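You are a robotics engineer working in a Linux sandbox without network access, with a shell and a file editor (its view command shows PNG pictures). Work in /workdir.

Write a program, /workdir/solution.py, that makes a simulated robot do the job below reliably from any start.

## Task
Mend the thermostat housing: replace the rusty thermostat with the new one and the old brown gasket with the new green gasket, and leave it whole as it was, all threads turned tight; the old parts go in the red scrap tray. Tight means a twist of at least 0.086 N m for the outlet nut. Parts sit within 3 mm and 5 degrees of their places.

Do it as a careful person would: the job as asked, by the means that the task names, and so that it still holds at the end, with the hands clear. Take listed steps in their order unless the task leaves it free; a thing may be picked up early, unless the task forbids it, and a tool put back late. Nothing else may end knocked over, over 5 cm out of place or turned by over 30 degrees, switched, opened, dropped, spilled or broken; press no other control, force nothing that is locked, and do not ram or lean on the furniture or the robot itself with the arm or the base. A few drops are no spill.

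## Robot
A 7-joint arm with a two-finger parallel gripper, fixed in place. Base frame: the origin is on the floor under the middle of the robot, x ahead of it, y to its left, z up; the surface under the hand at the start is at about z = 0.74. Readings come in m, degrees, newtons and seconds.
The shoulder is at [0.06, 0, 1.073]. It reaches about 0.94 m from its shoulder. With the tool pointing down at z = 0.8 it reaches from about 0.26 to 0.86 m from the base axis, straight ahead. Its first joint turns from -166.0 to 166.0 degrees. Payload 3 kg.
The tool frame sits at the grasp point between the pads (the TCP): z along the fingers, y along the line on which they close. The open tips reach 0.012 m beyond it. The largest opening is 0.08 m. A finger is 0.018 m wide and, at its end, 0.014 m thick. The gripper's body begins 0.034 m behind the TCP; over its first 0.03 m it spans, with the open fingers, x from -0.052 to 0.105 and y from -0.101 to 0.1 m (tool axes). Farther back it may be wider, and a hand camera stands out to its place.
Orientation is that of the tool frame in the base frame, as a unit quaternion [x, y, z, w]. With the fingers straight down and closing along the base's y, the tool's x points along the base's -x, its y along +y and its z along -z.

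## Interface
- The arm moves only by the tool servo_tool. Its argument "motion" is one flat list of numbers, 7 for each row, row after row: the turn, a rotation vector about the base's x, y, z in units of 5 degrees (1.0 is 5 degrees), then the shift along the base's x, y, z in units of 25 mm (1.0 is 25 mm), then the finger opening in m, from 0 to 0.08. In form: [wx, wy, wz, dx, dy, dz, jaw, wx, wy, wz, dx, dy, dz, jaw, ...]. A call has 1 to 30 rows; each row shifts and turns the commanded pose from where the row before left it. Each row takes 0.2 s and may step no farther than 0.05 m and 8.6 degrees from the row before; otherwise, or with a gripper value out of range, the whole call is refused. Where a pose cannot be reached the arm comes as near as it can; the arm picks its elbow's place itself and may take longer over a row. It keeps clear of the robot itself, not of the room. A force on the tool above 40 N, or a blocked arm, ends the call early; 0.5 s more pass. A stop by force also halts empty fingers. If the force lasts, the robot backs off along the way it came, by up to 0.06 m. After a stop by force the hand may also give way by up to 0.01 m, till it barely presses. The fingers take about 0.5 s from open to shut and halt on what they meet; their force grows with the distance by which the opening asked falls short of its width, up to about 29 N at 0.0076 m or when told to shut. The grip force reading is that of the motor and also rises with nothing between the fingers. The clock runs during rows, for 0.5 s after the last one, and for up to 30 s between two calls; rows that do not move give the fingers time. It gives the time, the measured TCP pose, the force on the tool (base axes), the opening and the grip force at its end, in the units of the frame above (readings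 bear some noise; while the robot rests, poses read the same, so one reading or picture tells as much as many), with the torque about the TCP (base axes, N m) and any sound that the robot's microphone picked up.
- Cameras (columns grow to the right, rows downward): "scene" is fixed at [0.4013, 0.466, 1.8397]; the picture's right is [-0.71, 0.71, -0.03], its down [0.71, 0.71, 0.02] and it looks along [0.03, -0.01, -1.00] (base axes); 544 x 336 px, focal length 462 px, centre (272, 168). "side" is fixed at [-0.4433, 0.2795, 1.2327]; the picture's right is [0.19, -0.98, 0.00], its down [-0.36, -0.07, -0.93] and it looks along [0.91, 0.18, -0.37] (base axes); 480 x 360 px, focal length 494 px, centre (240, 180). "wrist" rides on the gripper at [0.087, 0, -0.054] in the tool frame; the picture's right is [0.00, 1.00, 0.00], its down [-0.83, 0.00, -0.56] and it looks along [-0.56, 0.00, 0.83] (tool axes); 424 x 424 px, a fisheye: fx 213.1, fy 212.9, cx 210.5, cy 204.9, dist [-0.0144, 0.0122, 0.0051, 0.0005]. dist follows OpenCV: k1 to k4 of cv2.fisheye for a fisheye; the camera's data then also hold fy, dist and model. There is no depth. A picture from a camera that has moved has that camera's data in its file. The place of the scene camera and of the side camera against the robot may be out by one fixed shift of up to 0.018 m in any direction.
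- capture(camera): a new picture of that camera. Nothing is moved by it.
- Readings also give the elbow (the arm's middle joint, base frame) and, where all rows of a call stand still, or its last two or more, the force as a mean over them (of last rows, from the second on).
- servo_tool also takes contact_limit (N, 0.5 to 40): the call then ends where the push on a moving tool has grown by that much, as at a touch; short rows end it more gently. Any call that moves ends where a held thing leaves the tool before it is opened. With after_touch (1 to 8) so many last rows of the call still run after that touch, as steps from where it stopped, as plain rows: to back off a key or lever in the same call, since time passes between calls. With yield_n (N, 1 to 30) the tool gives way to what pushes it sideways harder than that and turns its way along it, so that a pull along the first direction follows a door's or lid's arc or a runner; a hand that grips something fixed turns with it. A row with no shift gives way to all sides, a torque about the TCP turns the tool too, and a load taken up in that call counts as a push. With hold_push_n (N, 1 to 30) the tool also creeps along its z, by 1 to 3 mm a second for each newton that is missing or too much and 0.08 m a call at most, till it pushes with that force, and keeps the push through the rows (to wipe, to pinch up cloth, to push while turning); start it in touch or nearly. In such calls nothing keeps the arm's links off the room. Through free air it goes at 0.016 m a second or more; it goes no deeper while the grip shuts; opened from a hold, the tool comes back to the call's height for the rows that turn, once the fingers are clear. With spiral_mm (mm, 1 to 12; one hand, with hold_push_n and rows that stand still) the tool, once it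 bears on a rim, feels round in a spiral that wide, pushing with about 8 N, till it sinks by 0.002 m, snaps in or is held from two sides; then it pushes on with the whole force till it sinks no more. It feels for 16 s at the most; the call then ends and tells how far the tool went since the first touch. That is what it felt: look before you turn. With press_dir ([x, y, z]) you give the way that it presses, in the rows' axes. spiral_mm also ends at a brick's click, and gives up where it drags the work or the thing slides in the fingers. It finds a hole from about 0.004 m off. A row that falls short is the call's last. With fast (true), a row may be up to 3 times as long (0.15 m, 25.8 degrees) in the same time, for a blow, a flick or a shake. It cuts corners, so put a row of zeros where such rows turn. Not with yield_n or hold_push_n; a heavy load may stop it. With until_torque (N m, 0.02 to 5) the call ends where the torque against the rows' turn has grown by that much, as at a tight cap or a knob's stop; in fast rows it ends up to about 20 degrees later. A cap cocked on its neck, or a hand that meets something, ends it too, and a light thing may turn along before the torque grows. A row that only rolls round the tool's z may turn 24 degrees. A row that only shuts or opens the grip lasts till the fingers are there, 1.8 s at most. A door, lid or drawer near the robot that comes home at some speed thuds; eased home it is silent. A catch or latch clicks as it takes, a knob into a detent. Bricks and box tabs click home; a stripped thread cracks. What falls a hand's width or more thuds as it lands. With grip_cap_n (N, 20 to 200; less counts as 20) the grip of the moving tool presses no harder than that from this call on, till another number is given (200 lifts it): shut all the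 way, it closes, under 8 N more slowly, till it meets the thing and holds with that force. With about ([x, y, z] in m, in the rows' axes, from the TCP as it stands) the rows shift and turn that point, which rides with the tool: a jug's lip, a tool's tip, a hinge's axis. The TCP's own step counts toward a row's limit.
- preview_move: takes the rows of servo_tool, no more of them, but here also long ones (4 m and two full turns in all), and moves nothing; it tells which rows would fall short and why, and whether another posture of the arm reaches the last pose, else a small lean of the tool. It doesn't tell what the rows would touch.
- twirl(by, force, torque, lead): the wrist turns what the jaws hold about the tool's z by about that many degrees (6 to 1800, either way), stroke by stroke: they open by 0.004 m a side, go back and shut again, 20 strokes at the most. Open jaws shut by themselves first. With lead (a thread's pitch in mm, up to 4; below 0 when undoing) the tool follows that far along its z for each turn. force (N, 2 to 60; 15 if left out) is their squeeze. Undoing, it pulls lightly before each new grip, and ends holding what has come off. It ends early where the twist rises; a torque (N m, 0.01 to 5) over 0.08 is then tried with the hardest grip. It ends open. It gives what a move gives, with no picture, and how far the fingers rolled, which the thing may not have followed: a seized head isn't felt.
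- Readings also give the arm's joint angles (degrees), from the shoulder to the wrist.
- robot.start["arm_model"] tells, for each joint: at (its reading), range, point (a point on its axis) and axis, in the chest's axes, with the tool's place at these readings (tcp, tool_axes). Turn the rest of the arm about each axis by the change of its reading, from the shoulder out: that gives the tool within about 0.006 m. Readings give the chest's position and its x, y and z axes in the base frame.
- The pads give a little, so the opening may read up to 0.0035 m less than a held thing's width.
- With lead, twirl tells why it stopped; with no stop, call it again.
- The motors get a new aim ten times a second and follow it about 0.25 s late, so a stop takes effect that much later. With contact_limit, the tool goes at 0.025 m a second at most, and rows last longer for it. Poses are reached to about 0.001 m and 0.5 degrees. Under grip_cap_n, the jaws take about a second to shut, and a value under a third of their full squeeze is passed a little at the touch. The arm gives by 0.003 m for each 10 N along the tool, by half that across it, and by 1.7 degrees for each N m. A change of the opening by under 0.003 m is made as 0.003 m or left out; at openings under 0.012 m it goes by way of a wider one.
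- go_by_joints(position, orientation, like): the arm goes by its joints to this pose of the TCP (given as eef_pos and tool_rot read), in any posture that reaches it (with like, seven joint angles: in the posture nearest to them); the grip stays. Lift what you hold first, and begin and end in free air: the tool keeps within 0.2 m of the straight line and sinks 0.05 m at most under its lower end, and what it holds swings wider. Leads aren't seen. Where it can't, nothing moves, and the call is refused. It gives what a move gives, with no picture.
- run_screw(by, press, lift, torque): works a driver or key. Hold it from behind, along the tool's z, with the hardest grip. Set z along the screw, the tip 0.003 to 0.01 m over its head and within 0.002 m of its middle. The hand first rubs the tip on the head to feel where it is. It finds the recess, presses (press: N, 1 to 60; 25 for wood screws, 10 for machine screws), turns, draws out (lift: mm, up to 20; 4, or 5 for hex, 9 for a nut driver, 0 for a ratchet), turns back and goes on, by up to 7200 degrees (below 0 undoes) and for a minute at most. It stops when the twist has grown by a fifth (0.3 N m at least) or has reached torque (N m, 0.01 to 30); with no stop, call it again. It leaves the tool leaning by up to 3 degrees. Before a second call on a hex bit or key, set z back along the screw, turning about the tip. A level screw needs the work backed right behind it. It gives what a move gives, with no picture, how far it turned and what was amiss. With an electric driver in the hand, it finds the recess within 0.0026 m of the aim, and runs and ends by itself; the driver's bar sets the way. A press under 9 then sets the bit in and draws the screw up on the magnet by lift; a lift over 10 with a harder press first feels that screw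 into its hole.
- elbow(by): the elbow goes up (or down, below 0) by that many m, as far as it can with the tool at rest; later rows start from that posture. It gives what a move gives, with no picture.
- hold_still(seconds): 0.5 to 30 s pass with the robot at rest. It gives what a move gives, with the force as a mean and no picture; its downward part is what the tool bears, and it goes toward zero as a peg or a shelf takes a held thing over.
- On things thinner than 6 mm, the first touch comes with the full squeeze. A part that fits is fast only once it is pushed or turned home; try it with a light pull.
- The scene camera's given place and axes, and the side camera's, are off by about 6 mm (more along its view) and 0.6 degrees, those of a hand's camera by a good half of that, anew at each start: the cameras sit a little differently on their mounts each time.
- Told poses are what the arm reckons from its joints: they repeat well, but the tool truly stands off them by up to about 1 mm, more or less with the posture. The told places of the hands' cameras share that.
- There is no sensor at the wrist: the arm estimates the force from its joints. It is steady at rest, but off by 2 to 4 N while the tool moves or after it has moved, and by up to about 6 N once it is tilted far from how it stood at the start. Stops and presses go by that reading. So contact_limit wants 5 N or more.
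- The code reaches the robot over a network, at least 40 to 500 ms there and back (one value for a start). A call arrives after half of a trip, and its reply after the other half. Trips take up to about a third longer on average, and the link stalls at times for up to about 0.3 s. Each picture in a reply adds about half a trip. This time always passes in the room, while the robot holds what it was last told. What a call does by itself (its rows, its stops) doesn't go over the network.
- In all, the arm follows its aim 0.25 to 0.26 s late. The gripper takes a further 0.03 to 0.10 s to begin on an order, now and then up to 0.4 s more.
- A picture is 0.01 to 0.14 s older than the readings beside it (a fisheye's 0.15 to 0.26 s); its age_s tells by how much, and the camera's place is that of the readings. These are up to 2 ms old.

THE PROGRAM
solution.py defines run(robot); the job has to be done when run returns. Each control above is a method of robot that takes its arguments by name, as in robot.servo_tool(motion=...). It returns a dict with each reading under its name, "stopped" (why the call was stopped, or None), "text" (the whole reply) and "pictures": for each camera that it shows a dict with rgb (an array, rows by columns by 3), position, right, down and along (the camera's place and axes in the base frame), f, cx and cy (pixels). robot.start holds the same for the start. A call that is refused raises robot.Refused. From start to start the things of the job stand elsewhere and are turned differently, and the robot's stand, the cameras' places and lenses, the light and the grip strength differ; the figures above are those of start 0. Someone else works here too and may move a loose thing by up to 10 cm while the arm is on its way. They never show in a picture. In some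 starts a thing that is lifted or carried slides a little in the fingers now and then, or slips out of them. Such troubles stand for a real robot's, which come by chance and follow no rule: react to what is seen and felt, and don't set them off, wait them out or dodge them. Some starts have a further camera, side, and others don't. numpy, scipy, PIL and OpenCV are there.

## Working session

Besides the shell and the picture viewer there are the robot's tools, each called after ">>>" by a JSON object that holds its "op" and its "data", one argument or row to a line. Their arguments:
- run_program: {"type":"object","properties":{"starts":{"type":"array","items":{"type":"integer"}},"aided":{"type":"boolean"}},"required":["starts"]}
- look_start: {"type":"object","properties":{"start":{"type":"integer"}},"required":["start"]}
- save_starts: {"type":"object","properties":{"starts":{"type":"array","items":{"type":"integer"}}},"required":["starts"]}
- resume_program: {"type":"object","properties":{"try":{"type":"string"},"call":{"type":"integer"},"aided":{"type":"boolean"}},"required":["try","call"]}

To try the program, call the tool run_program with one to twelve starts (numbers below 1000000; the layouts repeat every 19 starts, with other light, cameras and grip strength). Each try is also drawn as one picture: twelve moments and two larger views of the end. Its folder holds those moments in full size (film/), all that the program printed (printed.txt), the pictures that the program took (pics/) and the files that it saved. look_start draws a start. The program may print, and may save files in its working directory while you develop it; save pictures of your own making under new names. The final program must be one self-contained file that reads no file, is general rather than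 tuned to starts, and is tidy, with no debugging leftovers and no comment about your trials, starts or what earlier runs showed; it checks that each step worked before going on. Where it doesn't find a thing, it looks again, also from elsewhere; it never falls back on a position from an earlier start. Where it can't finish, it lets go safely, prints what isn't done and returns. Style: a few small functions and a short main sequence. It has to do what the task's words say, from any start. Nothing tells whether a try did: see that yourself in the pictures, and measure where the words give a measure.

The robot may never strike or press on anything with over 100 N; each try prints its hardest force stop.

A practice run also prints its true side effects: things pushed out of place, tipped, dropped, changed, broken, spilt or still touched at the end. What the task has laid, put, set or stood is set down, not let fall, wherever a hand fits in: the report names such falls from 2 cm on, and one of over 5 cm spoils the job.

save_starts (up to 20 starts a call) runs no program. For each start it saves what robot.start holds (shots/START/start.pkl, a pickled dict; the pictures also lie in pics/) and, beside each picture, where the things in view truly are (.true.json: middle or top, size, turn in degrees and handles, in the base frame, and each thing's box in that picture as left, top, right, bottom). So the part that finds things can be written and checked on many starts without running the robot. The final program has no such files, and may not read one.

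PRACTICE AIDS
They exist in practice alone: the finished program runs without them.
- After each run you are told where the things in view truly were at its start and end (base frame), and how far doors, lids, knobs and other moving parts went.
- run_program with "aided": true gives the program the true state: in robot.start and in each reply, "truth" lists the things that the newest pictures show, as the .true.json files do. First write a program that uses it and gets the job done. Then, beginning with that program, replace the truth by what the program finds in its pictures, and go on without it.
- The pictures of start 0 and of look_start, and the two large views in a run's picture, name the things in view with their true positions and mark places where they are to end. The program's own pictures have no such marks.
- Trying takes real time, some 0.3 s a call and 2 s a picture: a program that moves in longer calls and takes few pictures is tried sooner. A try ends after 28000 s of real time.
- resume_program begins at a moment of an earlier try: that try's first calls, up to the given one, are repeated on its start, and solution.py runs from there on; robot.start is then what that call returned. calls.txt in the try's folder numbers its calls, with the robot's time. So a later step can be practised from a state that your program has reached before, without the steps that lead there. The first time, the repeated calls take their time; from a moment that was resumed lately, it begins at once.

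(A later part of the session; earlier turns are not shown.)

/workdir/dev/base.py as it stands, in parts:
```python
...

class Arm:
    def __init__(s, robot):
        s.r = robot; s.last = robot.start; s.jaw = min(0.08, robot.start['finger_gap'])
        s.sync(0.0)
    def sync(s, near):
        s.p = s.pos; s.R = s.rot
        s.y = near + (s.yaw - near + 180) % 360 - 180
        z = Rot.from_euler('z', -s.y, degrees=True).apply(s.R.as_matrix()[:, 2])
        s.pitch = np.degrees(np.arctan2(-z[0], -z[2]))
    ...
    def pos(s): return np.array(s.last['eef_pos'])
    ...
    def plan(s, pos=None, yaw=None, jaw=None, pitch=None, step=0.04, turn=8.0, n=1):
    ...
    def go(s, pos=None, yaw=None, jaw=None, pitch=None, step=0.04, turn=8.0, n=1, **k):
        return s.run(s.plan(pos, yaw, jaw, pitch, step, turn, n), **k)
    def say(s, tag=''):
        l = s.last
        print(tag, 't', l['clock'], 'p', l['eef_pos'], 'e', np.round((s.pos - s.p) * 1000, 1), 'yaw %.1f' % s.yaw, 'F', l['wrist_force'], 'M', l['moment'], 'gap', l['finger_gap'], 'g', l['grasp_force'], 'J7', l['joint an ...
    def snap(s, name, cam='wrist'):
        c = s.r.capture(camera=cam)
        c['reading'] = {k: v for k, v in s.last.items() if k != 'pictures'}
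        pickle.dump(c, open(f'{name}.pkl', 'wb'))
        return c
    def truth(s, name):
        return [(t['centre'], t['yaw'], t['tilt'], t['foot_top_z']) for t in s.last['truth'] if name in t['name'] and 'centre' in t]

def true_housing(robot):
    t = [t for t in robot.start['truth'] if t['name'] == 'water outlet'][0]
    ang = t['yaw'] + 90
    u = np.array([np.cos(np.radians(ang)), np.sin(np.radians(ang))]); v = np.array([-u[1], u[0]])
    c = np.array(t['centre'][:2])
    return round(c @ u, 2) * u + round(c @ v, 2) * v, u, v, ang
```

>>> {"op": "run_program", "data": {
  "starts": [0,17,12],
  "aided": true
}}

```text
start 0: the program ran to its end; ended at 124 s after 51 calls; force stops 0; side effects: stat nut is still touched; picture: runs/005_start0/film.png
truly, at the start (base frame, m): new thermostat middle [0.335, 0.357, 0.765], turned 130.0 degrees; new green gasket middle [0.65, 0.204, 0.749], turned 30.0 degrees; water outlet middle [0.481, 0.481, 0.85], turned -45.0 degrees; outlet nut middle [0.444, 0.518, 0.829], turned -45.0 degrees; outlet nut middle [0.518, 0.444, 0.829], turned -45.0 degrees; rusty thermostat middle [0.481, 0.481, 0.805], turned -45.0 degrees; old brown gasket middle [0.473, 0.473, 0.819], turned -45.0 degrees; red scrap tray inside top [0.276, 0.686, 0.744], turned -45.0 degrees; thermostat rest middle [0.587, 0.318, 0.756], turned -45.0 degrees
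truly, at the end (base frame, m): new thermostat middle [0.335, 0.357, 0.765], turned 130.0 degrees; new green gasket middle [0.65, 0.204, 0.749], turned 30.0 degrees; water outlet middle [0.481, 0.481, 0.85], turned -45.0 degrees; outlet nut middle [0.444, 0.518, 0.861], turned -14.0 degrees; outlet nut middle [0.518, 0.444, 0.829], turned -45.0 degrees; rusty thermostat middle [0.481, 0.481, 0.805], turned -45.0 degrees; old brown gasket middle [0.473, 0.473, 0.819], turned -45.0 degrees; red scrap tray inside top [0.276, 0.686, 0.744], turned -45.0 degrees; leaflet middle [0.634, 0.681, 0.873], turned -33.0 degrees; red scrap tray middle [0.276, 0.686, 0.755], turned -45.0 degrees; thermostat rest middle [0.587, 0.318, 0.756], turned -45.0 degrees
18, 0.834], 15.0, 0, [0.828, 0.84])
turn 25 t 83.6 p [0.4449, 0.5175, 0.8477] e [ 0.8 -0.1 -1.2] yaw -14.6 F [-0.8, 1.1, -3.6] M [0.14, -0.2, 0.13] gap 0.0125 g 28.6 J7 58.5  
([0.444, 0.518, 0.834], 76.0, 0, [0.828, 0.84])
turn 26 t 87.0 p [0.445, 0.5175, 0.8482] e [ 0.9 -0.1 -0.9] yaw -14.9 F [-0.4, 0.5, 0.9] M [0.12, -0.02, 0.02] gap 0.0125 g 29.3 J7 58.6  
([0.444, 0.518, 0.835], 135.0, 0, [0.829, 0.841])
turn 27 t 89.8 p [0.4451, 0.5175, 0.8479] e [ 1.  -0.1 -1.4] yaw -14.6 F [-1.4, 3.2, -3.0] M [0.26, -0.15, 0.13] gap 0.0125 g 28.8 J7 57.8  
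([0.444, 0.518, 0.835], -164.0, 0, [0.829, 0.841])
turn 28 t 93.2 p [0.4455, 0.517, 0.8483] e [ 1.4 -0.6 -1.2] yaw -14.7 F [0.9, 0.4, -1.2] M [0.27, -0.2, 0.06] gap 0.0125 g 29.4 J7 57.7  
([0.444, 0.518, 0.835], -104.0, 0, [0.829, 0.841])
turn 29 t 96.7 p [0.4448, 0.5174, 0.8483] e [ 0.7 -0.2 -1.5] yaw -14.7 F [0.2, 0.6, -2.7] M [0.41, 0.12, 0.09] gap 0.0125 g 28.7 J7 57.7  
([0.444, 0.518, 0.835], -44.0, 0, [0.829, 0.841])
turn 30 t 99.5 p [0.4445, 0.5175, 0.8485] e [ 0.4 -0.1 -1.5] yaw -14.7 F [-1.6, 2.2, -1.5] M [0.37, -0.05, 0.27] gap 0.0125 g 29.0 J7 57.3  
([0.444, 0.518, 0.835], 15.0, 0, [0.829, 0.841])
turn 31 t 102.8 p [0.4445, 0.5175, 0.8483] e [ 0.4 -0.1 -1.9] yaw -14.6 F [0.4, 2.6, -4.7] M [-0.01, 0.01, 0.16] gap 0.0125 g 28.6 J7 57.1  
([0.444, 0.518, 0.836], 75.0, 0, [0.83, 0.842])
turn 32 t 106.0 p [0.445, 0.5174, 0.848] e [ 0.9 -0.2 -2.4] yaw -14.7 F [1.5, 2.2, -4.2] M [0.32, -0.01, 0.0] gap 0.0125 g 28.8 J7 57.1  
([0.444, 0.518, 0.836], 136.0, 0, [0.83, 0.842])
turn 33 t 109.3 p [0.4451, 0.5174, 0.8474] e [ 1.  -0.2 -3.2] yaw -14.8 F [1.4, 2.7, -3.9] M [0.3, -0.16, 0.12] gap 0.0125 g 28.7 J7 56.7  
([0.444, 0.518, 0.836], -164.0, 0, [0.83, 0.842])
turn 34 t 112.6 p [0.4451, 0.5174, 0.8478] e [ 1.  -0.2 -3. ] yaw -14.7 F [-0.2, 1.4, -5.1] M [0.11, -0.22, 0.07] gap 0.0125 g 29.4 J7 56.7  
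([0.444, 0.518, 0.836], -104.0, 0, [0.83, 0.842])
turn 35 t 115.9 p [0.4452, 0.5173, 0.8478] e [ 1.1 -0.3 -3.2] yaw -14.6 F [1.2, 4.0, -3.1] M [-0.04, -0.05, 0.13] gap 0.0125 g 28.7 J7 56.4  
([0.444, 0.518, 0.836], -44.0, 0, [0.83, 0.842])
turn 36 t 119.1 p [0.4448, 0.5171, 0.85] e [ 0.7 -0.5 -1.2] yaw -14.9 F [-0.7, -1.8, 0.7] M [0.31, -0.15, 0.11] gap 0.0125 g 28.5 J7 56.8  
([0.444, 0.517, 0.838], 16.0, 0, [0.832, 0.845])
pull t 120.0 p [0.4455, 0.5169, 0.8527] e [ 1.4 -0.7 -1.5] yaw -15.2 F [-0.6, -1.4, -0.6] M [0.14, -0.05, 0.02] gap 0.0125 g 29.2 J7 57.1  
([0.444, 0.517, 0.841], 16.0, 0, [0.835, 0.847])

start 17: the program ran to its end; ended at 128 s after 50 calls; force stops 0; side effects: stat nut is still touched; picture: runs/005_start17/film.png
truly, at the start (base frame, m): new thermostat middle [0.386, 0.463, 0.765], turned -60.0 degrees; new green gasket middle [0.706, 0.55, 0.749], turned 7.0 degrees; water outlet middle [0.41, 0.622, 0.85], turned -45.0 degrees; outlet nut middle [0.373, 0.659, 0.829], turned -45.0 degrees; outlet nut middle [0.447, 0.585, 0.829], turned -45.0 degrees; old brown gasket middle [0.403, 0.615, 0.819], turned -45.0 degrees; red scrap tray inside top [0.205, 0.827, 0.744], turned -45.0 degrees
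truly, at the end (base frame, m): new thermostat middle [0.386, 0.463, 0.765], turned -60.0 degrees; new green gasket middle [0.706, 0.55, 0.749], turned 7.0 degrees; water outlet middle [0.41, 0.622, 0.85], turned -45.0 degrees; outlet nut middle [0.372, 0.659, 0.862], turned -15.0 degrees; outlet nut middle [0.447, 0.585, 0.829], turned -45.0 degrees; old brown gasket middle [0.403, 0.615, 0.819], turned -45.0 degrees; red scrap tray inside top [0.205, 0.827, 0.744], turned -45.0 degrees; red scrap tray middle [0.205, 0.827, 0.755], turned -45.0 degrees; thermostat rest middle [0.516, 0.46, 0.756], turned -45.0 degrees; leaflet middle [0.547, 0.887, 0.873], turned -64.0 degrees
9, 0.834], 15.0, 0, [0.828, 0.84])
turn 25 t 88.0 p [0.3748, 0.6588, 0.8482] e [ 1.4 -0.2 -0.7] yaw -15.1 F [0.3, 4.1, -3.9] M [-0.04, -0.27, 0.21] gap 0.0122 g 32.1 J7 55.3  
([0.373, 0.659, 0.834], 75.0, 0, [0.828, 0.84])
turn 26 t 91.3 p [0.3748, 0.6589, 0.8476] e [ 1.4 -0.1 -1.5] yaw -15.1 F [0.6, 3.4, -0.8] M [-0.18, -0.16, 0.28] gap 0.0126 g 32.0 J7 55.4  
([0.373, 0.659, 0.835], 134.0, 0, [0.829, 0.841])
turn 27 t 94.2 p [0.3745, 0.6591, 0.8479] e [ 1.1  0.1 -1.4] yaw -14.7 F [0.8, 6.5, -5.9] M [-0.07, -0.05, 0.15] gap 0.0126 g 31.8 J7 54.7  
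([0.373, 0.659, 0.835], -165.0, 0, [0.829, 0.841])
turn 28 t 97.5 p [0.3747, 0.6591, 0.8479] e [ 1.3  0.1 -1.6] yaw -14.6 F [-1.2, 3.7, -3.5] M [0.14, -0.08, 0.25] gap 0.0126 g 31.7 J7 54.8  
([0.373, 0.659, 0.835], -105.0, 0, [0.829, 0.841])
turn 29 t 100.8 p [0.3745, 0.6591, 0.8477] e [ 1.1  0.1 -2.1] yaw -14.5 F [-1.9, 3.9, -4.4] M [-0.02, 0.15, 0.26] gap 0.0126 g 32.1 J7 54.5  
([0.373, 0.659, 0.835], -44.0, 0, [0.829, 0.841])
turn 30 t 104.0 p [0.3739, 0.659, 0.8484] e [ 0.5 -0.  -1.6] yaw -14.8 F [-1.4, 3.3, -3.1] M [-0.04, 0.09, 0.2] gap 0.0126 g 31.6 J7 55.0  
([0.373, 0.659, 0.835], 15.0, 0, [0.829, 0.841])
turn 31 t 107.1 p [0.3741, 0.6592, 0.8476] e [ 0.7  0.2 -2.6] yaw -14.7 F [-0.4, 4.7, -3.6] M [-0.04, 0.07, 0.12] gap 0.0126 g 31.9 J7 54.9  
([0.373, 0.659, 0.836], 75.0, 0, [0.83, 0.842])
turn 32 t 110.4 p [0.3745, 0.6591, 0.8476] e [ 1.1  0.1 -2.8] yaw -14.7 F [-1.5, 2.8, -3.6] M [0.15, -0.09, 0.24] gap 0.0126 g 32.1 J7 54.9  
([0.373, 0.659, 0.836], 136.0, 0, [0.83, 0.842])
turn 33 t 113.6 p [0.3751, 0.6589, 0.8474] e [ 1.7 -0.1 -3.2] yaw -15.2 F [3.2, 7.1, -3.9] M [-0.18, 0.0, 0.22] gap 0.0126 g 32.4 J7 55.2  
([0.373, 0.659, 0.836], -165.0, 0, [0.83, 0.842])
turn 34 t 116.9 p [0.3743, 0.6592, 0.848] e [ 0.9  0.2 -2.8] yaw -14.8 F [-0.5, 2.2, -4.8] M [0.0, 0.11, 0.12] gap 0.0126 g 32.0 J7 54.9  
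([0.373, 0.659, 0.836], -105.0, 0, [0.83, 0.842])
turn 35 t 119.9 p [0.3743, 0.6592, 0.8477] e [ 0.9  0.2 -3.3] yaw -14.8 F [1.5, 2.8, -3.0] M [0.01, 0.12, 0.17] gap 0.0126 g 32.0 J7 54.9  
([0.373, 0.659, 0.836], -45.0, 0, [0.83, 0.842])
turn 36 t 123.9 p [0.3729, 0.6593, 0.85] e [-0.5  0.3 -1.2] yaw -14.8 F [0.8, -0.9, 0.9] M [0.08, 0.14, 0.2] gap 0.0126 g 31.4 J7 55.2  
([0.372, 0.659, 0.839], 15.0, 0, [0.833, 0.845])
pull t 124.7 p [0.373, 0.6591, 0.8525] e [-0.4  0.1 -1.7] yaw -14.8 F [0.4, -1.3, 0.1] M [0.11, 0.09, 0.13] gap 0.0126 g 32.0 J7 55.1  
([0.372, 0.659, 0.842], 15.0, 0, [0.836, 0.848])

start 12: the program ran to its end; ended at 128 s after 50 calls; force stops 0; side effects: stat nut is still touched; picture: runs/005_start12/film.png
truly, at the start (base frame, m): new thermostat middle [0.644, 0.265, 0.765], turned -162.0 degrees; new green gasket middle [0.541, -0.271, 0.749], turned -23.0 degrees; water outlet middle [0.63, 0.15, 0.85], turned -90.0 degrees; outlet nut middle [0.63, 0.098, 0.829], turned -90.0 degrees; old brown gasket middle [0.619, 0.15, 0.819], turned -90.0 degrees; red scrap tray inside top [0.63, 0.44, 0.744], turned -90.0 degrees
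truly, at the end (base frame, m): new thermostat middle [0.644, 0.265, 0.765], turned -162.0 degrees; new green gasket middle [0.541, -0.271, 0.749], turned -23.0 degrees; water outlet middle [0.63, 0.15, 0.85], turned -90.0 degrees; outlet nut middle [0.631, 0.202, 0.861], turned -59.0 degrees; outlet nut middle [0.63, 0.098, 0.829], turned -90.0 degrees; old brown gasket middle [0.619, 0.15, 0.819], turned -90.0 degrees; red scrap tray inside top [0.63, 0.44, 0.744], turned -90.0 degrees; red scrap tray middle [0.63, 0.44, 0.755], turned -90.0 degrees; thermostat rest middle [0.59, -0.04, 0.756], turned -90.0 degrees; leaflet middle [0.879, 0.021, 0.873], turned -77.0 degrees
834], -30.0, 0, [0.828, 0.84])
turn 25 t 89.1 p [0.6297, 0.2028, 0.8476] e [-0.3  0.8 -1.3] yaw -59.7 F [-0.6, 1.4, -0.7] M [0.13, -0.13, 0.03] gap 0.012 g 44.2 J7 61.2  
([0.63, 0.202, 0.834], 31.0, 0, [0.828, 0.84])
turn 26 t 91.8 p [0.6298, 0.2025, 0.8478] e [-0.2  0.5 -1.3] yaw -59.7 F [-3.0, 2.7, -5.0] M [0.07, -0.02, -0.08] gap 0.012 g 44.2 J7 61.0  
([0.63, 0.202, 0.835], 91.0, 0, [0.829, 0.841])
turn 27 t 95.3 p [0.6298, 0.2022, 0.8473] e [-0.2  0.2 -2. ] yaw -59.8 F [-2.5, -0.4, -1.6] M [0.33, -0.05, -0.1] gap 0.0123 g 44.4 J7 60.9  
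([0.63, 0.202, 0.835], 151.0, 0, [0.829, 0.841])
turn 28 t 98.6 p [0.6296, 0.2025, 0.8478] e [-0.4  0.5 -1.7] yaw -59.6 F [-2.6, 2.2, -3.5] M [0.26, -0.11, -0.03] gap 0.012 g 43.2 J7 60.7  
([0.63, 0.202, 0.835], -149.0, 0, [0.829, 0.841])
turn 29 t 101.9 p [0.6297, 0.2022, 0.8485] e [-0.3  0.2 -1.3] yaw -59.8 F [-0.5, 0.5, -3.8] M [0.12, -0.03, -0.02] gap 0.012 g 44.0 J7 60.7  
([0.63, 0.202, 0.835], -89.0, 0, [0.829, 0.841])
turn 30 t 105.0 p [0.6297, 0.2021, 0.8476] e [-0.3  0.1 -2.4] yaw -59.7 F [-1.5, 2.2, -0.5] M [0.02, -0.12, -0.14] gap 0.0123 g 43.8 J7 60.9  
([0.63, 0.202, 0.835], -28.0, 0, [0.829, 0.841])
turn 31 t 107.9 p [0.6297, 0.2022, 0.8477] e [-0.3  0.2 -2.5] yaw -59.7 F [-0.5, -0.2, -1.7] M [0.27, 0.11, 0.07] gap 0.0123 g 44.4 J7 60.4  
([0.63, 0.202, 0.836], 32.0, 0, [0.83, 0.842])
turn 32 t 111.2 p [0.6297, 0.2022, 0.8476] e [-0.3  0.2 -2.8] yaw -59.8 F [-1.8, 0.3, -0.5] M [0.35, -0.06, 0.04] gap 0.0123 g 43.9 J7 60.4  
([0.63, 0.202, 0.836], 91.0, 0, [0.83, 0.842])
turn 33 t 114.1 p [0.6298, 0.2021, 0.8479] e [-0.2  0.1 -2.7] yaw -59.9 F [-2.2, 1.0, -4.7] M [0.0, -0.07, 0.0] gap 0.0123 g 44.5 J7 60.2  
([0.63, 0.202, 0.836], 151.0, 0, [0.83, 0.842])
turn 34 t 117.4 p [0.6299, 0.2019, 0.8478] e [-0.1 -0.1 -3. ] yaw -59.9 F [-2.3, 0.3, -4.5] M [0.23, -0.12, 0.05] gap 0.0123 g 44.0 J7 60.2  
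([0.63, 0.202, 0.836], -150.0, 0, [0.83, 0.842])
turn 35 t 120.5 p [0.6297, 0.2022, 0.8478] e [-0.3  0.2 -3.2] yaw -59.8 F [-2.5, 0.5, -3.4] M [0.27, -0.21, 0.08] gap 0.0123 g 44.2 J7 60.1  
([0.63, 0.202, 0.836], -90.0, 0, [0.83, 0.842])
turn 36 t 123.7 p [0.6309, 0.2016, 0.8502] e [ 0.9 -0.4 -1. ] yaw -60.2 F [0.1, -0.6, 0.4] M [0.01, -0.14, -0.03] gap 0.0123 g 44.2 J7 60.2  
([0.631, 0.202, 0.839], -30.0, 0, [0.833, 0.845])
pull t 124.5 p [0.6306, 0.2017, 0.853] e [ 0.6 -0.3 -1.2] yaw -60.2 F [0.6, -1.1, -1.3] M [0.03, -0.08, -0.08] gap 0.0123 g 43.6 J7 60.3  
([0.631, 0.202, 0.842], -30.0, 0, [0.836, 0.848])
```

```bash
cd /workdir; ls runs; R=$(ls -d runs/*start0 | tail -1); cat $R/printed.txt | cut -c1-200 | awk 'NR<30 || NR>70'
```

```text
002_start0
003_start0
004_start0
005_start0
005_start12
005_start17
 t 2.0 p [0.4443, 0.518, 0.9505] e [0.2 0.4 0.5] yaw -45.1 F [0.3, -1.7, 0.7] M [0.27, 0.01, 0.09] gap 0.0245 g 0.0 J7 112.7  
 t 3.4 p [0.4436, 0.5174, 0.8608] e [-0.5 -0.2  0.8] yaw -14.7 F [-1.3, -1.2, 1.2] M [0.16, 0.0, 0.21] gap 0.0245 g 0.0 J7 91.2  
down t 5.0 p [0.4444, 0.5173, 0.8417] e [ 0.3 -0.3  0.2] yaw -14.8 F [-0.4, -3.1, 0.1] M [0.38, 0.08, 0.18] gap 0.0245 g 0.0 J7 92.3  
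free t 8.0 p [0.4443, 0.5171, 0.8416] e [ 0.2 -0.5  0.1] yaw -75.1 F [-0.8, -1.4, -0.3] M [0.21, -0.15, 0.19] gap 0.0245 g 0.2 J7 118.9  
clock: 8.0
eef_pos: [0.4443, 0.5171, 0.8416]
tool_rot: [0.604, 0.786, -0.081, 0.104]
wrist_force: [-0.8, -1.4, -0.3]
moment: [0.21, -0.15, 0.19]
finger_gap: 0.0245
grasp_force: 0.2
joint angles: [90.3, 47.7, -41.0, 95.3, 21.3, 58.1, 118.9]
elbow: [0.1131, 0.2759, 1.2389]
joints allow a turn about the tool's z of: [10.0, -360.0]
chest position: [-0.0001, -0.0001, 1.073]
chest axes: [[1.0, 0.0, 0.0], [0.0, 1.0, 0.0], [0.0, 0.0, 1.0]]
turn 0 t 9.7 p [0.4452, 0.5174, 0.8418] e [ 1.1 -0.2  0.1] yaw -14.6 F [1.0, 2.8, -0.5] M [0.13, -0.1, 0.06] gap 0.0125 g 29.5 J7 65.6  
([0.444, 0.518, 0.829], 15.0, 0, [0.823, 0.835])
turn 1 t 12.3 p [0.4447, 0.5174, 0.8424] e [ 0.6 -0.2  0.5] yaw -14.8 F [-0.2, -0.1, 1.8] M [0.17, 0.01, 0.0] gap 0.0125 g 29.2 J7 63.6  
([0.444, 0.518, 0.829], 75.0, 0, [0.823, 0.835])
turn 2 t 15.1 p [0.445, 0.5174, 0.8421] e [ 0.9 -0.2 -0. ] yaw -14.6 F [-0.1, 0.8, 0.9] M [0.19, -0.12, 0.07] gap 0.0125 g 28.8 J7 64.0  
([0.444, 0.518, 0.83], 136.0, 0, [0.824, 0.836])
turn 3 t 17.8 p [0.4449, 0.5174, 0.8429] e [ 0.8 -0.2  0.6] yaw -14.7 F [0.3, 1.4, 0.9] M [0.11, -0.08, 0.09] gap 0.0125 g 28.9 J7 63.4  
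([0.444, 0.518, 0.83], -164.0, 0, [0.824, 0.836])
turn 4 t 20.6 p [0.4457, 0.5169, 0.843] e [ 1.6 -0.7  0.5] yaw -14.9 F [-0.1, -0.5, -0.4] M [0.04, -0.17, 0.15] gap 0.0125 g 28.8 J7 64.0  
([0.444, 0.518, 0.83], -105.0, 0, [0.824, 0.836])
turn 5 t 23.5 p [0.4455, 0.517, 0.8431] e [ 1.4 -0.6  0.3] yaw -14.7 F [2.0, -0.9, 0.3] M [0.28, -0.02, 0.14] gap 0.0125 g 28.7 J7 62.9  
([0.444, 0.518, 0.83], -44.0, 0, [0.824, 0.836])
turn 6 t 26.2 p [0.4445, 0.5176, 0.8437] e [ 0.4 -0.   0.7] yaw -14.6 F [-1.6, 1.6, -0.3] M [0.18, -0.15, 0.25] gap 0.0125 g 28.7 J7 62.5  
pull t 80.5 p [0.4447, 0.5175, 0.8482] e [ 0.6 -0.1 -3.5] yaw -14.7 F [-0.1, 4.5, -7.5] M [0.12, -0.06, 0.13] gap 0.0125 g 28.7 J7 58.8  
([0.444, 0.518, 0.834], 15.0, 0, [0.828, 0.84])
turn 25 t 83.6 p [0.4449, 0.5175, 0.8477] e [ 0.8 -0.1 -1.2] yaw -14.6 F [-0.8, 1.1, -3.6] M [0.14, -0.2, 0.13] gap 0.0125 g 28.6 J7 58.5  
([0.444, 0.518, 0.834], 76.0, 0, [0.828, 0.84])
turn 26 t 87.0 p [0.445, 0.5175, 0.8482] e [ 0.9 -0.1 -0.9] yaw -14.9 F [-0.4, 0.5, 0.9] M [0.12, -0.02, 0.02] gap 0.0125 g 29.3 J7 58.6  
([0.444, 0.518, 0.835], 135.0, 0, [0.829, 0.841])
turn 27 t 89.8 p [0.4451, 0.5175, 0.8479] e [ 1.  -0.1 -1.4] yaw -14.6 F [-1.4, 3.2, -3.0] M [0.26, -0.15, 0.13] gap 0.0125 g 28.8 J7 57.8  
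([0.444, 0.518, 0.835], -164.0, 0, [0.829, 0.841])
turn 28 t 93.2 p [0.4455, 0.517, 0.8483] e [ 1.4 -0.6 -1.2] yaw -14.7 F [0.9, 0.4, -1.2] M [0.27, -0.2, 0.06] gap 0.0125 g 29.4 J7 57.7  
([0.444, 0.518, 0.835], -104.0, 0, [0.829, 0.841])
turn 29 t 96.7 p [0.4448, 0.5174, 0.8483] e [ 0.7 -0.2 -1.5] yaw -14.7 F [0.2, 0.6, -2.7] M [0.41, 0.12, 0.09] gap 0.0125 g 28.7 J7 57.7  
([0.444, 0.518, 0.835], -44.0, 0, [0.829, 0.841])
turn 30 t 99.5 p [0.4445, 0.5175, 0.8485] e [ 0.4 -0.1 -1.5] yaw -14.7 F [-1.6, 2.2, -1.5] M [0.37, -0.05, 0.27] gap 0.0125 g 29.0 J7 57.3  
([0.444, 0.518, 0.835], 15.0, 0, [0.829, 0.841])
turn 31 t 102.8 p [0.4445, 0.5175, 0.8483] e [ 0.4 -0.1 -1.9] yaw -14.6 F [0.4, 2.6, -4.7] M [-0.01, 0.01, 0.16] gap 0.0125 g 28.6 J7 57.1  
([0.444, 0.518, 0.836], 75.0, 0, [0.83, 0.842])
turn 32 t 106.0 p [0.445, 0.5174, 0.848] e [ 0.9 -0.2 -2.4] yaw -14.7 F [1.5, 2.2, -4.2] M [0.32, -0.01, 0.0] gap 0.0125 g 28.8 J7 57.1  
([0.444, 0.518, 0.836], 136.0, 0, [0.83, 0.842])
turn 33 t 109.3 p [0.4451, 0.5174, 0.8474] e [ 1.  -0.2 -3.2] yaw -14.8 F [1.4, 2.7, -3.9] M [0.3, -0.16, 0.12] gap 0.0125 g 28.7 J7 56.7  
([0.444, 0.518, 0.836], -164.0, 0, [0.83, 0.842])
turn 34 t 112.6 p [0.4451, 0.5174, 0.8478] e [ 1.  -0.2 -3. ] yaw -14.7 F [-0.2, 1.4, -5.1] M [0.11, -0.22, 0.07] gap 0.0125 g 29.4 J7 56.7  
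([0.444, 0.518, 0.836], -104.0, 0, [0.83, 0.842])
turn 35 t 115.9 p [0.4452, 0.5173, 0.8478] e [ 1.1 -0.3 -3.2] yaw -14.6 F [1.2, 4.0, -3.1] M [-0.04, -0.05, 0.13] gap 0.0125 g 28.7 J7 56.4  
([0.444, 0.518, 0.836], -44.0, 0, [0.83, 0.842])
turn 36 t 119.1 p [0.4448, 0.5171, 0.85] e [ 0.7 -0.5 -1.2] yaw -14.9 F [-0.7, -1.8, 0.7] M [0.31, -0.15, 0.11] gap 0.0125 g 28.5 J7 56.8  
([0.444, 0.517, 0.838], 16.0, 0, [0.832, 0.845])
pull t 120.0 p [0.4455, 0.5169, 0.8527] e [ 1.4 -0.7 -1.5] yaw -15.2 F [-0.6, -1.4, -0.6] M [0.14, -0.05, 0.02] gap 0.0125 g 29.2 J7 57.1  
([0.444, 0.517, 0.841], 16.0, 0, [0.835, 0.847])
```

```bash
cd /workdir; python3 - <<'EOF'
s=open('dev/base.py').read()
s=s.replace("class Arm:","""LOG = open('log.txt', 'w')
def log(*a): print(*a, file=LOG, flush=True)

class Arm:""").replace("        print(tag, 't'","        log(tag, 't'").replace(" or '', flush=True)"," or '')")
s=s.replace("    def say(s","""    def settle(s, tol=0.0004, n=4):
        for i in range(n):
            e = s.p - s.pos
            if np.abs(e).max() < tol: break
            s.run([[0, 0, 0, *(0.8 * e / 0.025), s.jaw]])
    def touch(s, z, limit=6, step=0.0012):
        return s.go([*s.p[:2], z], step=step, contact_limit=limit)
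    def up(s, z): return s.go([*s.p[:2], z])
    def say(s""")
open('dev/base.py','w').write(s)
EOF
cat > dev/e5.py <<'EOF'
def unscrew(a, N, out):
    a.go([*N, 0.95], out + 30, jaw=0.024, pitch=-15)
    a.go([*N, 0.87], out); a.snap(f'nut{out:.0f}_a')
    a.go([*N, 0.85], out - 30); a.settle()
    a.go([*N, 0.8415], contact_limit=8); a.say('down')
    z = 0.8415
    for i in range(45):
        rows = []
        if i:
            rows = a.plan(jaw=0.024)
            a.p = a.p + np.array([0.3, 0.3, 0.7]) * (a.pos - a.p)
            rows += a.plan([*N, z], yaw=out - 30, turn=20) + a.plan()
        rows += a.plan(jaw=0.0)
        z += 0.00125 / 6
        rows += a.plan([*N, z], yaw=out + 30, turn=20)
        a.run(rows, fast=True); a.say(f'turn {i}')
        if i >= 34:
            z0 = a.pos[2]
            a.go(a.p + [0, 0, 0.004]); a.say('pull'); log(a.truth('nut'))
            if a.pos[2] - z0 > 0.0025: break
            a.go(a.p - [0, 0, 0.004])
    a.go([*N, 0.87]); a.snap(f'nut{out:.0f}_b')
    a.go(yaw=out); a.snap(f'nut{out:.0f}_c')
    a.up(0.92)

def put(a, xy, z, jaw, name, yaw=None):
    a.go([*xy, a.p[2]], yaw)
    a.go([*xy, z + 0.03]); a.snap(name + '_held')
    a.go([*xy, z + 0.005]); a.touch(z - 0.006); a.say('put ' + name)
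    a.go(jaw=jaw); a.up(z + 0.04); a.snap(name + '_put'); log(a.last['truth']); a.up(0.93)

def run(robot):
    a = Arm(robot)
    H, u, v, ang = true_housing(robot)
    for k, (du, dv, z, y, p) in enumerate([(-0.03, 0, 0.97, 0, 0), (0, -0.03, 0.95, 90, 0), (0, 0.0, 0.96, 180, 0), (0, 0.03, 0.95, -75, 0), (0.0, 0, 0.93, 0, 25), (-0.03, 0, 0.93, 0, -25)]):
        a.go([*H + du * u + dv * v, z], ang + y, pitch=p); a.snap(f'cal{k}')
    unscrew(a, H + 0.052 * v, ang - 90)
    put(a, H - 0.14 * u + 0.14 * v, 0.758, 0.03, 'nutA', ang)
    unscrew(a, H - 0.052 * v, ang + 90)
    put(a, H - 0.13 * u - 0.09 * v, 0.758, 0.03, 'nutB', ang)
    a.go([*H, 0.93], ang, jaw=0.055, pitch=0); a.snap('out_a')
    a.go([*H, 0.89]); a.settle(); a.go([*H, 0.875]); a.snap('out_b')
    a.go(jaw=0); a.say('outlet grip'); a.snap('out_c')
    a.go([*H, 0.905], step=0.005, contact_limit=25); a.say('outlet lift'); a.snap('out_d')
    a.up(0.96); a.say(); a.snap('out_e')
    put(a, H - 0.22 * u + 0.17 * v, 0.802, 0.055, 'outlet')
    a.go([*H, 0.93], ang, jaw=0.08); a.snap('open_a')
    a.go([*H, 0.86]); a.snap('open_b')
    a.go([*H, 0.86], ang + 90); a.snap('open_c')
    T = H - 0.0555 * u
    a.go([*T, 0.86], jaw=0.016); a.snap('og_a')
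    a.go([*T, 0.84]); a.settle(); a.touch(0.8275, step=0.003); a.say('og down'); a.snap('og_b')
    a.go(jaw=0); a.say('og grip'); a.snap('og_c')
    a.go([*T, 0.86], step=0.004, contact_limit=25); a.say('og lift'); a.snap('og_d'); log(a.truth('brown'))
    a.up(0.9)
    put(a, H + 0.30 * v - 0.055 * u, 0.762, 0.016, 'og')
    a.go([*H, 0.93], ang + 90, jaw=0.03)
    a.go([*H, 0.86]); a.snap('ot_a')
    a.go([*H, 0.85]); a.settle(); a.touch(0.832, step=0.003); a.say('ot down'); a.snap('ot_b')
    a.go(jaw=0); a.say('ot grip'); a.snap('ot_c')
    a.go([*H, 0.88], step=0.004, contact_limit=25); a.say('ot lift'); a.snap('ot_d'); log(a.truth('rusty'))
    a.up(0.92)
    put(a, H + 0.22 * v - 0.04 * u, 0.796, 0.03, 'ot')
    a.go([*H, 0.93], ang, jaw=0.08); a.snap('bare_a')
    a.go([*H, 0.86]); a.snap('bare_b')
    a.go([*H, 0.86], ang + 90); a.snap('bare_c')
    a.go([*H, 0.835], ang + 90); a.snap('bare_d')
    a.up(0.93)
EOF
cat dev/base.py dev/e5.py > solution.py
```

```text
(no output)
```

>>> {"op": "run_program", "data": {
  "starts": [0,8],
  "aided": true
}}

```text
start 0: the program ran to its end; ended at 385 s after 218 calls; force stops 0; side effects: none; picture: runs/006_start0/film.png
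truly, at the start (base frame, m): new thermostat middle [0.335, 0.357, 0.765], turned 130.0 degrees; new green gasket middle [0.65, 0.204, 0.749], turned 30.0 degrees; water outlet middle [0.481, 0.481, 0.85], turned -45.0 degrees; outlet nut middle [0.444, 0.518, 0.829], turned -45.0 degrees; outlet nut middle [0.518, 0.444, 0.829], turned -45.0 degrees; rusty thermostat middle [0.481, 0.481, 0.805], turned -45.0 degrees; old brown gasket middle [0.473, 0.473, 0.819], turned -45.0 degrees; red scrap tray inside top [0.276, 0.686, 0.744], turned -45.0 degrees; thermostat rest middle [0.587, 0.318, 0.756], turned -45.0 degrees
truly, at the end (base frame, m): new thermostat middle [0.335, 0.357, 0.765], turned 130.0 degrees; new green gasket middle [0.65, 0.204, 0.749], turned 30.0 degrees; water outlet middle [0.203, 0.444, 0.78], turned -46.0 degrees; outlet nut middle [0.284, 0.484, 0.746], turned 72.0 degrees; outlet nut middle [0.449, 0.325, 0.746], turned -105.0 degrees; rusty thermostat middle [0.297, 0.608, 0.77], turned -45.0 degrees; old brown gasket middle [0.282, 0.458, 0.76], turned -176.0 degrees; red scrap tray inside top [0.271, 0.683, 0.744], turned -45.0 degrees; thermostat rest middle [0.587, 0.318, 0.756], turned -45.0 degrees; leaflet middle [0.634, 0.681, 0.873], turned -33.0 degrees; red scrap tray middle [0.271, 0.683, 0.755], turned -45.0 degrees

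start 8: the program ran to its end; ended at 388 s after 217 calls; force stops 6, the hardest at 75 N; side effects: none; picture: runs/006_start8/film.png
truly, at the start (base frame, m): new thermostat middle [0.645, -0.177, 0.765], turned -118.0 degrees; new green gasket middle [0.417, -0.301, 0.749], turned 104.0 degrees; water outlet middle [0.58, 0.0, 0.85], turned -90.0 degrees; outlet nut middle [0.58, 0.052, 0.829], turned -90.0 degrees; outlet nut middle [0.58, -0.052, 0.829], turned -90.0 degrees; old brown gasket middle [0.569, 0.0, 0.819], turned -90.0 degrees; red scrap tray inside top [0.58, 0.29, 0.744], turned -90.0 degrees; thermostat rest middle [0.54, -0.19, 0.756], turned -90.0 degrees
truly, at the end (base frame, m): new thermostat middle [0.645, -0.177, 0.765], turned -118.0 degrees; new green gasket middle [0.417, -0.301, 0.749], turned 104.0 degrees; water outlet middle [0.574, 0.244, 0.797], turned -83.0 degrees; outlet nut middle [0.439, 0.14, 0.746], turned 30.0 degrees; outlet nut middle [0.325, -0.18, 0.746], turned 31.0 degrees; rusty thermostat middle [0.58, 0.0, 0.805], turned -90.0 degrees; old brown gasket middle [0.561, 0.231, 0.768], turned -80.0 degrees; red scrap tray inside top [0.581, 0.29, 0.744], turned -90.0 degrees; thermostat rest middle [0.54, -0.19, 0.756], turned -90.0 degrees; red scrap tray middle [0.581, 0.29, 0.755], turned -90.0 degrees; leaflet middle [0.905, 0.137, 0.873], turned -83.0 degrees
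```

```bash
cd /workdir; R=$(ls -d runs/*start0 | tail -1); grep -v "^\[{" $R/log.txt | cut -c1-220 | grep -v "^turn [0-9] \|^turn [12][0-9]"
```

```text
down t 31.3 p [0.4442, 0.5177, 0.8407] e [ 0.1  0.1 -0.8] yaw -74.8 F [-1.7, -0.9, -0.2] M [-0.01, -0.16, 0.38] gap 0.0238 g 0.0 J7 115.8  
turn 30 t 118.2 p [0.444, 0.5175, 0.8479] e [-0.1 -0.1 -0.1] yaw -14.7 F [-0.6, 0.2, 0.5] M [0.37, -0.2, 0.14] gap 0.0125 g 28.7 J7 57.0  
turn 31 t 121.8 p [0.4438, 0.5175, 0.8478] e [-0.3 -0.1 -0.4] yaw -15.1 F [-1.3, 0.1, 0.1] M [0.03, -0.15, 0.0] gap 0.0125 g 28.9 J7 56.9  
turn 32 t 124.7 p [0.4447, 0.5177, 0.85] e [0.6 0.1 1.6] yaw -14.9 F [2.7, -1.4, 0.1] M [0.19, -0.25, 0.12] gap 0.0125 g 29.3 J7 56.7  
turn 33 t 127.4 p [0.4445, 0.5176, 0.8485] e [ 0.4 -0.  -0.1] yaw -14.9 F [1.7, -1.5, -0.1] M [-0.05, -0.05, 0.1] gap 0.0125 g 28.8 J7 56.4  
turn 34 t 130.2 p [0.4444, 0.5175, 0.8493] e [ 0.3 -0.1  0.5] yaw -14.7 F [1.8, 0.0, 0.0] M [0.1, -0.08, 0.13] gap 0.0125 g 28.5 J7 55.6  
pull t 131.1 p [0.4444, 0.5175, 0.8493] e [ 0.3 -0.1 -3.5] yaw -14.8 F [4.8, 2.5, -8.1] M [0.15, -0.07, 0.12] gap 0.0125 g 29.1 J7 55.7  
[([0.444, 0.518, 0.836], -104.0, 0, [0.83, 0.842]), ([0.518, 0.444, 0.829], -45.0, 0, [0.823, 0.835])]
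turn 35 t 135.0 p [0.4446, 0.5175, 0.8498] e [ 0.5 -0.1  0.8] yaw -15.0 F [2.2, -1.4, 0.7] M [0.03, -0.04, 0.0] gap 0.0125 g 28.9 J7 55.9  
pull t 135.9 p [0.4448, 0.5176, 0.8501] e [ 0.7 -0.  -2.9] yaw -15.2 F [4.6, 1.3, -6.0] M [0.04, -0.07, -0.01] gap 0.0125 g 29.0 J7 56.0  
[([0.444, 0.518, 0.836], -45.0, 0, [0.83, 0.842]), ([0.518, 0.444, 0.829], -45.0, 0, [0.823, 0.835])]
turn 36 t 140.0 p [0.4435, 0.5175, 0.8489] e [-0.6 -0.1 -0.3] yaw -15.0 F [-1.2, -2.3, 0.8] M [0.25, -0.23, 0.22] gap 0.0125 g 28.6 J7 55.7  
pull t 141.6 p [0.4435, 0.518, 0.8518] e [-0.6  0.4 -1.4] yaw -15.1 F [-0.8, -0.5, -0.5] M [0.02, -0.15, 0.12] gap 0.0125 g 28.7 J7 55.9  
[([0.444, 0.518, 0.84], 15.0, 0, [0.834, 0.846]), ([0.518, 0.444, 0.829], -45.0, 0, [0.823, 0.835])]
put nutA t 152.8 p [0.2821, 0.4803, 0.7582] e [0. 0. 0.] yaw 44.8 F [0.1, -1.9, 1.1] M [0.33, -0.03, 0.22] gap 0.0125 g 28.7 J7 -2.2 stopped in row 7: the force on the tool changed by as much as was asked; the commanded 
down t 168.2 p [0.5177, 0.4436, 0.8416] e [ 0.1 -0.5  0.1] yaw 105.4 F [-0.8, -0.9, 0.2] M [0.23, -0.1, 0.11] gap 0.0245 g 0.1 J7 -97.7  
turn 30 t 266.6 p [0.5181, 0.4439, 0.8478] e [ 0.5 -0.2 -0.2] yaw 164.6 F [9.8, 1.4, -0.4] M [0.14, -0.13, 0.01] gap 0.0125 g 28.8 J7 -142.1  
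turn 31 t 269.9 p [0.5175, 0.4444, 0.8487] e [-0.1  0.3  0.5] yaw 164.8 F [6.0, 1.0, -0.6] M [0.09, -0.23, 0.01] gap 0.0125 g 28.9 J7 -142.3  
turn 32 t 273.2 p [0.5179, 0.4442, 0.8485] e [0.3 0.1 0.1] yaw 164.7 F [10.1, 2.8, -1.1] M [0.01, -0.14, 0.15] gap 0.0125 g 28.5 J7 -142.4  
turn 33 t 276.4 p [0.5177, 0.4443, 0.8485] e [ 0.1  0.2 -0.1] yaw 164.4 F [10.8, 2.6, 0.0] M [0.06, -0.05, 0.09] gap 0.0125 g 29.2 J7 -141.8  
turn 34 t 279.9 p [0.5171, 0.4445, 0.849] e [-0.5  0.4  0.2] yaw 164.8 F [6.7, 1.4, -0.6] M [0.19, -0.05, 0.17] gap 0.0125 g 28.7 J7 -142.2  
pull t 280.7 p [0.517, 0.4445, 0.849] e [-0.6  0.4 -3.8] yaw 164.8 F [10.7, 4.9, -8.7] M [0.24, -0.05, 0.16] gap 0.0125 g 29.7 J7 -142.1  
[([0.282, 0.48, 0.746], 75.0, 0, [0.74, 0.752]), ([0.518, 0.444, 0.836], -105.0, 0, [0.83, 0.842])]
turn 35 t 284.8 p [0.5178, 0.4439, 0.8496] e [ 0.2 -0.2  0.6] yaw 164.8 F [7.1, 1.7, -0.9] M [0.12, -0.01, 0.17] gap 0.0125 g 28.8 J7 -142.0  
pull t 285.7 p [0.5178, 0.4439, 0.8496] e [ 0.2 -0.2 -3.4] yaw 164.7 F [11.6, 3.9, -9.2] M [0.18, -0.05, 0.14] gap 0.0125 g 29.0 J7 -141.9  
[([0.282, 0.48, 0.746], 75.0, 0, [0.74, 0.752]), ([0.518, 0.444, 0.836], -45.0, 0, [0.83, 0.842])]
turn 36 t 289.7 p [0.5173, 0.4438, 0.8499] e [-0.3 -0.3  0.7] yaw 164.7 F [8.1, 2.1, -1.3] M [0.16, -0.11, 0.11] gap 0.0125 g 29.2 J7 -141.7  
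pull t 290.5 p [0.5139, 0.4442, 0.8524] e [-3.7  0.1 -0.8] yaw 165.1 F [-1.0, -2.1, -2.0] M [0.47, -0.18, -0.06] gap 0.0125 g 29.0 J7 -141.7  
[([0.282, 0.48, 0.746], 75.0, 0, [0.74, 0.752]), ([0.514, 0.444, 0.84], 15.0, 0, [0.834, 0.846])]
put nutB t 301.9 p [0.4491, 0.3253, 0.7582] e [0. 0. 0.] yaw 44.9 F [-1.0, -2.6, 1.2] M [0.21, -0.18, 0.08] gap 0.0125 g 29.2 J7 -67.6 stopped in row 6: the force on the tool changed by as much as was asked; the commande
outlet grip t 310.8 p [0.4806, 0.4806, 0.8745] e [-0.2 -0.2 -0.5] yaw 45.0 F [-0.2, -1.6, 1.2] M [0.04, -0.11, 0.07] gap 0.0338 g 29.1 J7 -15.3  
outlet lift t 312.9 p [0.4801, 0.4805, 0.9044] e [-0.7 -0.3 -0.6] yaw 45.0 F [0.1, -1.3, -2.2] M [0.22, -0.17, 0.0] gap 0.0338 g 29.5 J7 -13.7  
 t 314.1 p [0.4807, 0.4809, 0.9603] e [-0.1  0.1  0.3] yaw 45.0 F [-0.8, 0.1, -1.2] M [-0.06, -0.06, 0.04] gap 0.0338 g 29.1 J7 -10.9  
put outlet t 320.1 p [0.2047, 0.4447, 0.8072] e [0. 0. 0.] yaw 45.0 F [-0.5, -1.8, 0.6] M [0.19, 0.05, 0.3] gap 0.0341 g 29.7 J7 6.2 stopped in row 3: the force on the tool changed by as much as was asked; the commanded 
og down t 334.1 p [0.4413, 0.4421, 0.8273] e [-0.3  0.5 -0.2] yaw 135.0 F [-0.7, -1.8, 0.5] M [0.13, 0.11, 0.24] gap 0.0163 g 0.0 J7 -98.6  
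og grip t 335.3 p [0.4413, 0.442, 0.8273] e [-0.3  0.4 -0.2] yaw 135.0 F [-0.6, -1.8, 0.5] M [0.15, 0.12, 0.24] gap 0.0 g 20.0 J7 -98.6  
og lift t 338.0 p [0.4414, 0.442, 0.8594] e [-0.2  0.4 -0.6] yaw 135.0 F [-0.4, -2.8, -0.4] M [0.31, -0.02, 0.07] gap 0.0 g 20.6 J7 -96.8  
[([0.282, 0.458, 0.76], -176.0, 10, [0.738, 0.782])]
put og t 346.2 p [0.2298, 0.6554, 0.7579] e [-0.   1.3  1.9] yaw 135.0 F [-1.4, -2.0, 4.4] M [0.09, -0.13, 0.22] gap 0.0 g 20.5 J7 -69.0  
ot down t 357.6 p [0.4807, 0.481, 0.8321] e [-0.1  0.2  0.1] yaw 135.0 F [0.0, 0.1, 0.0] M [-0.01, 0.16, 0.19] gap 0.03 g 0.1 J7 -97.8  
ot grip t 358.8 p [0.4807, 0.4811, 0.8317] e [-0.1  0.3 -0.3] yaw 135.0 F [0.3, 0.5, 0.1] M [-0.04, 0.17, 0.21] gap 0.0115 g 29.5 J7 -97.8  
ot lift t 362.0 p [0.4806, 0.4809, 0.8798] e [-0.2  0.1 -0.2] yaw 135.0 F [0.1, -2.5, -1.3] M [0.22, -0.06, -0.15] gap 0.0115 g 28.9 J7 -95.9  
[([0.481, 0.481, 0.853], -45.0, 0, [0.828, 0.879])]
put ot t 369.4 p [0.2969, 0.608, 0.7959] e [0. 0. 0.] yaw 135.0 F [-1.8, -2.7, 1.2] M [0.18, -0.25, 0.09] gap 0.0115 g 29.0 J7 -76.1 stopped in row 8: the force on the tool changed by as much as was asked; the commanded 
```

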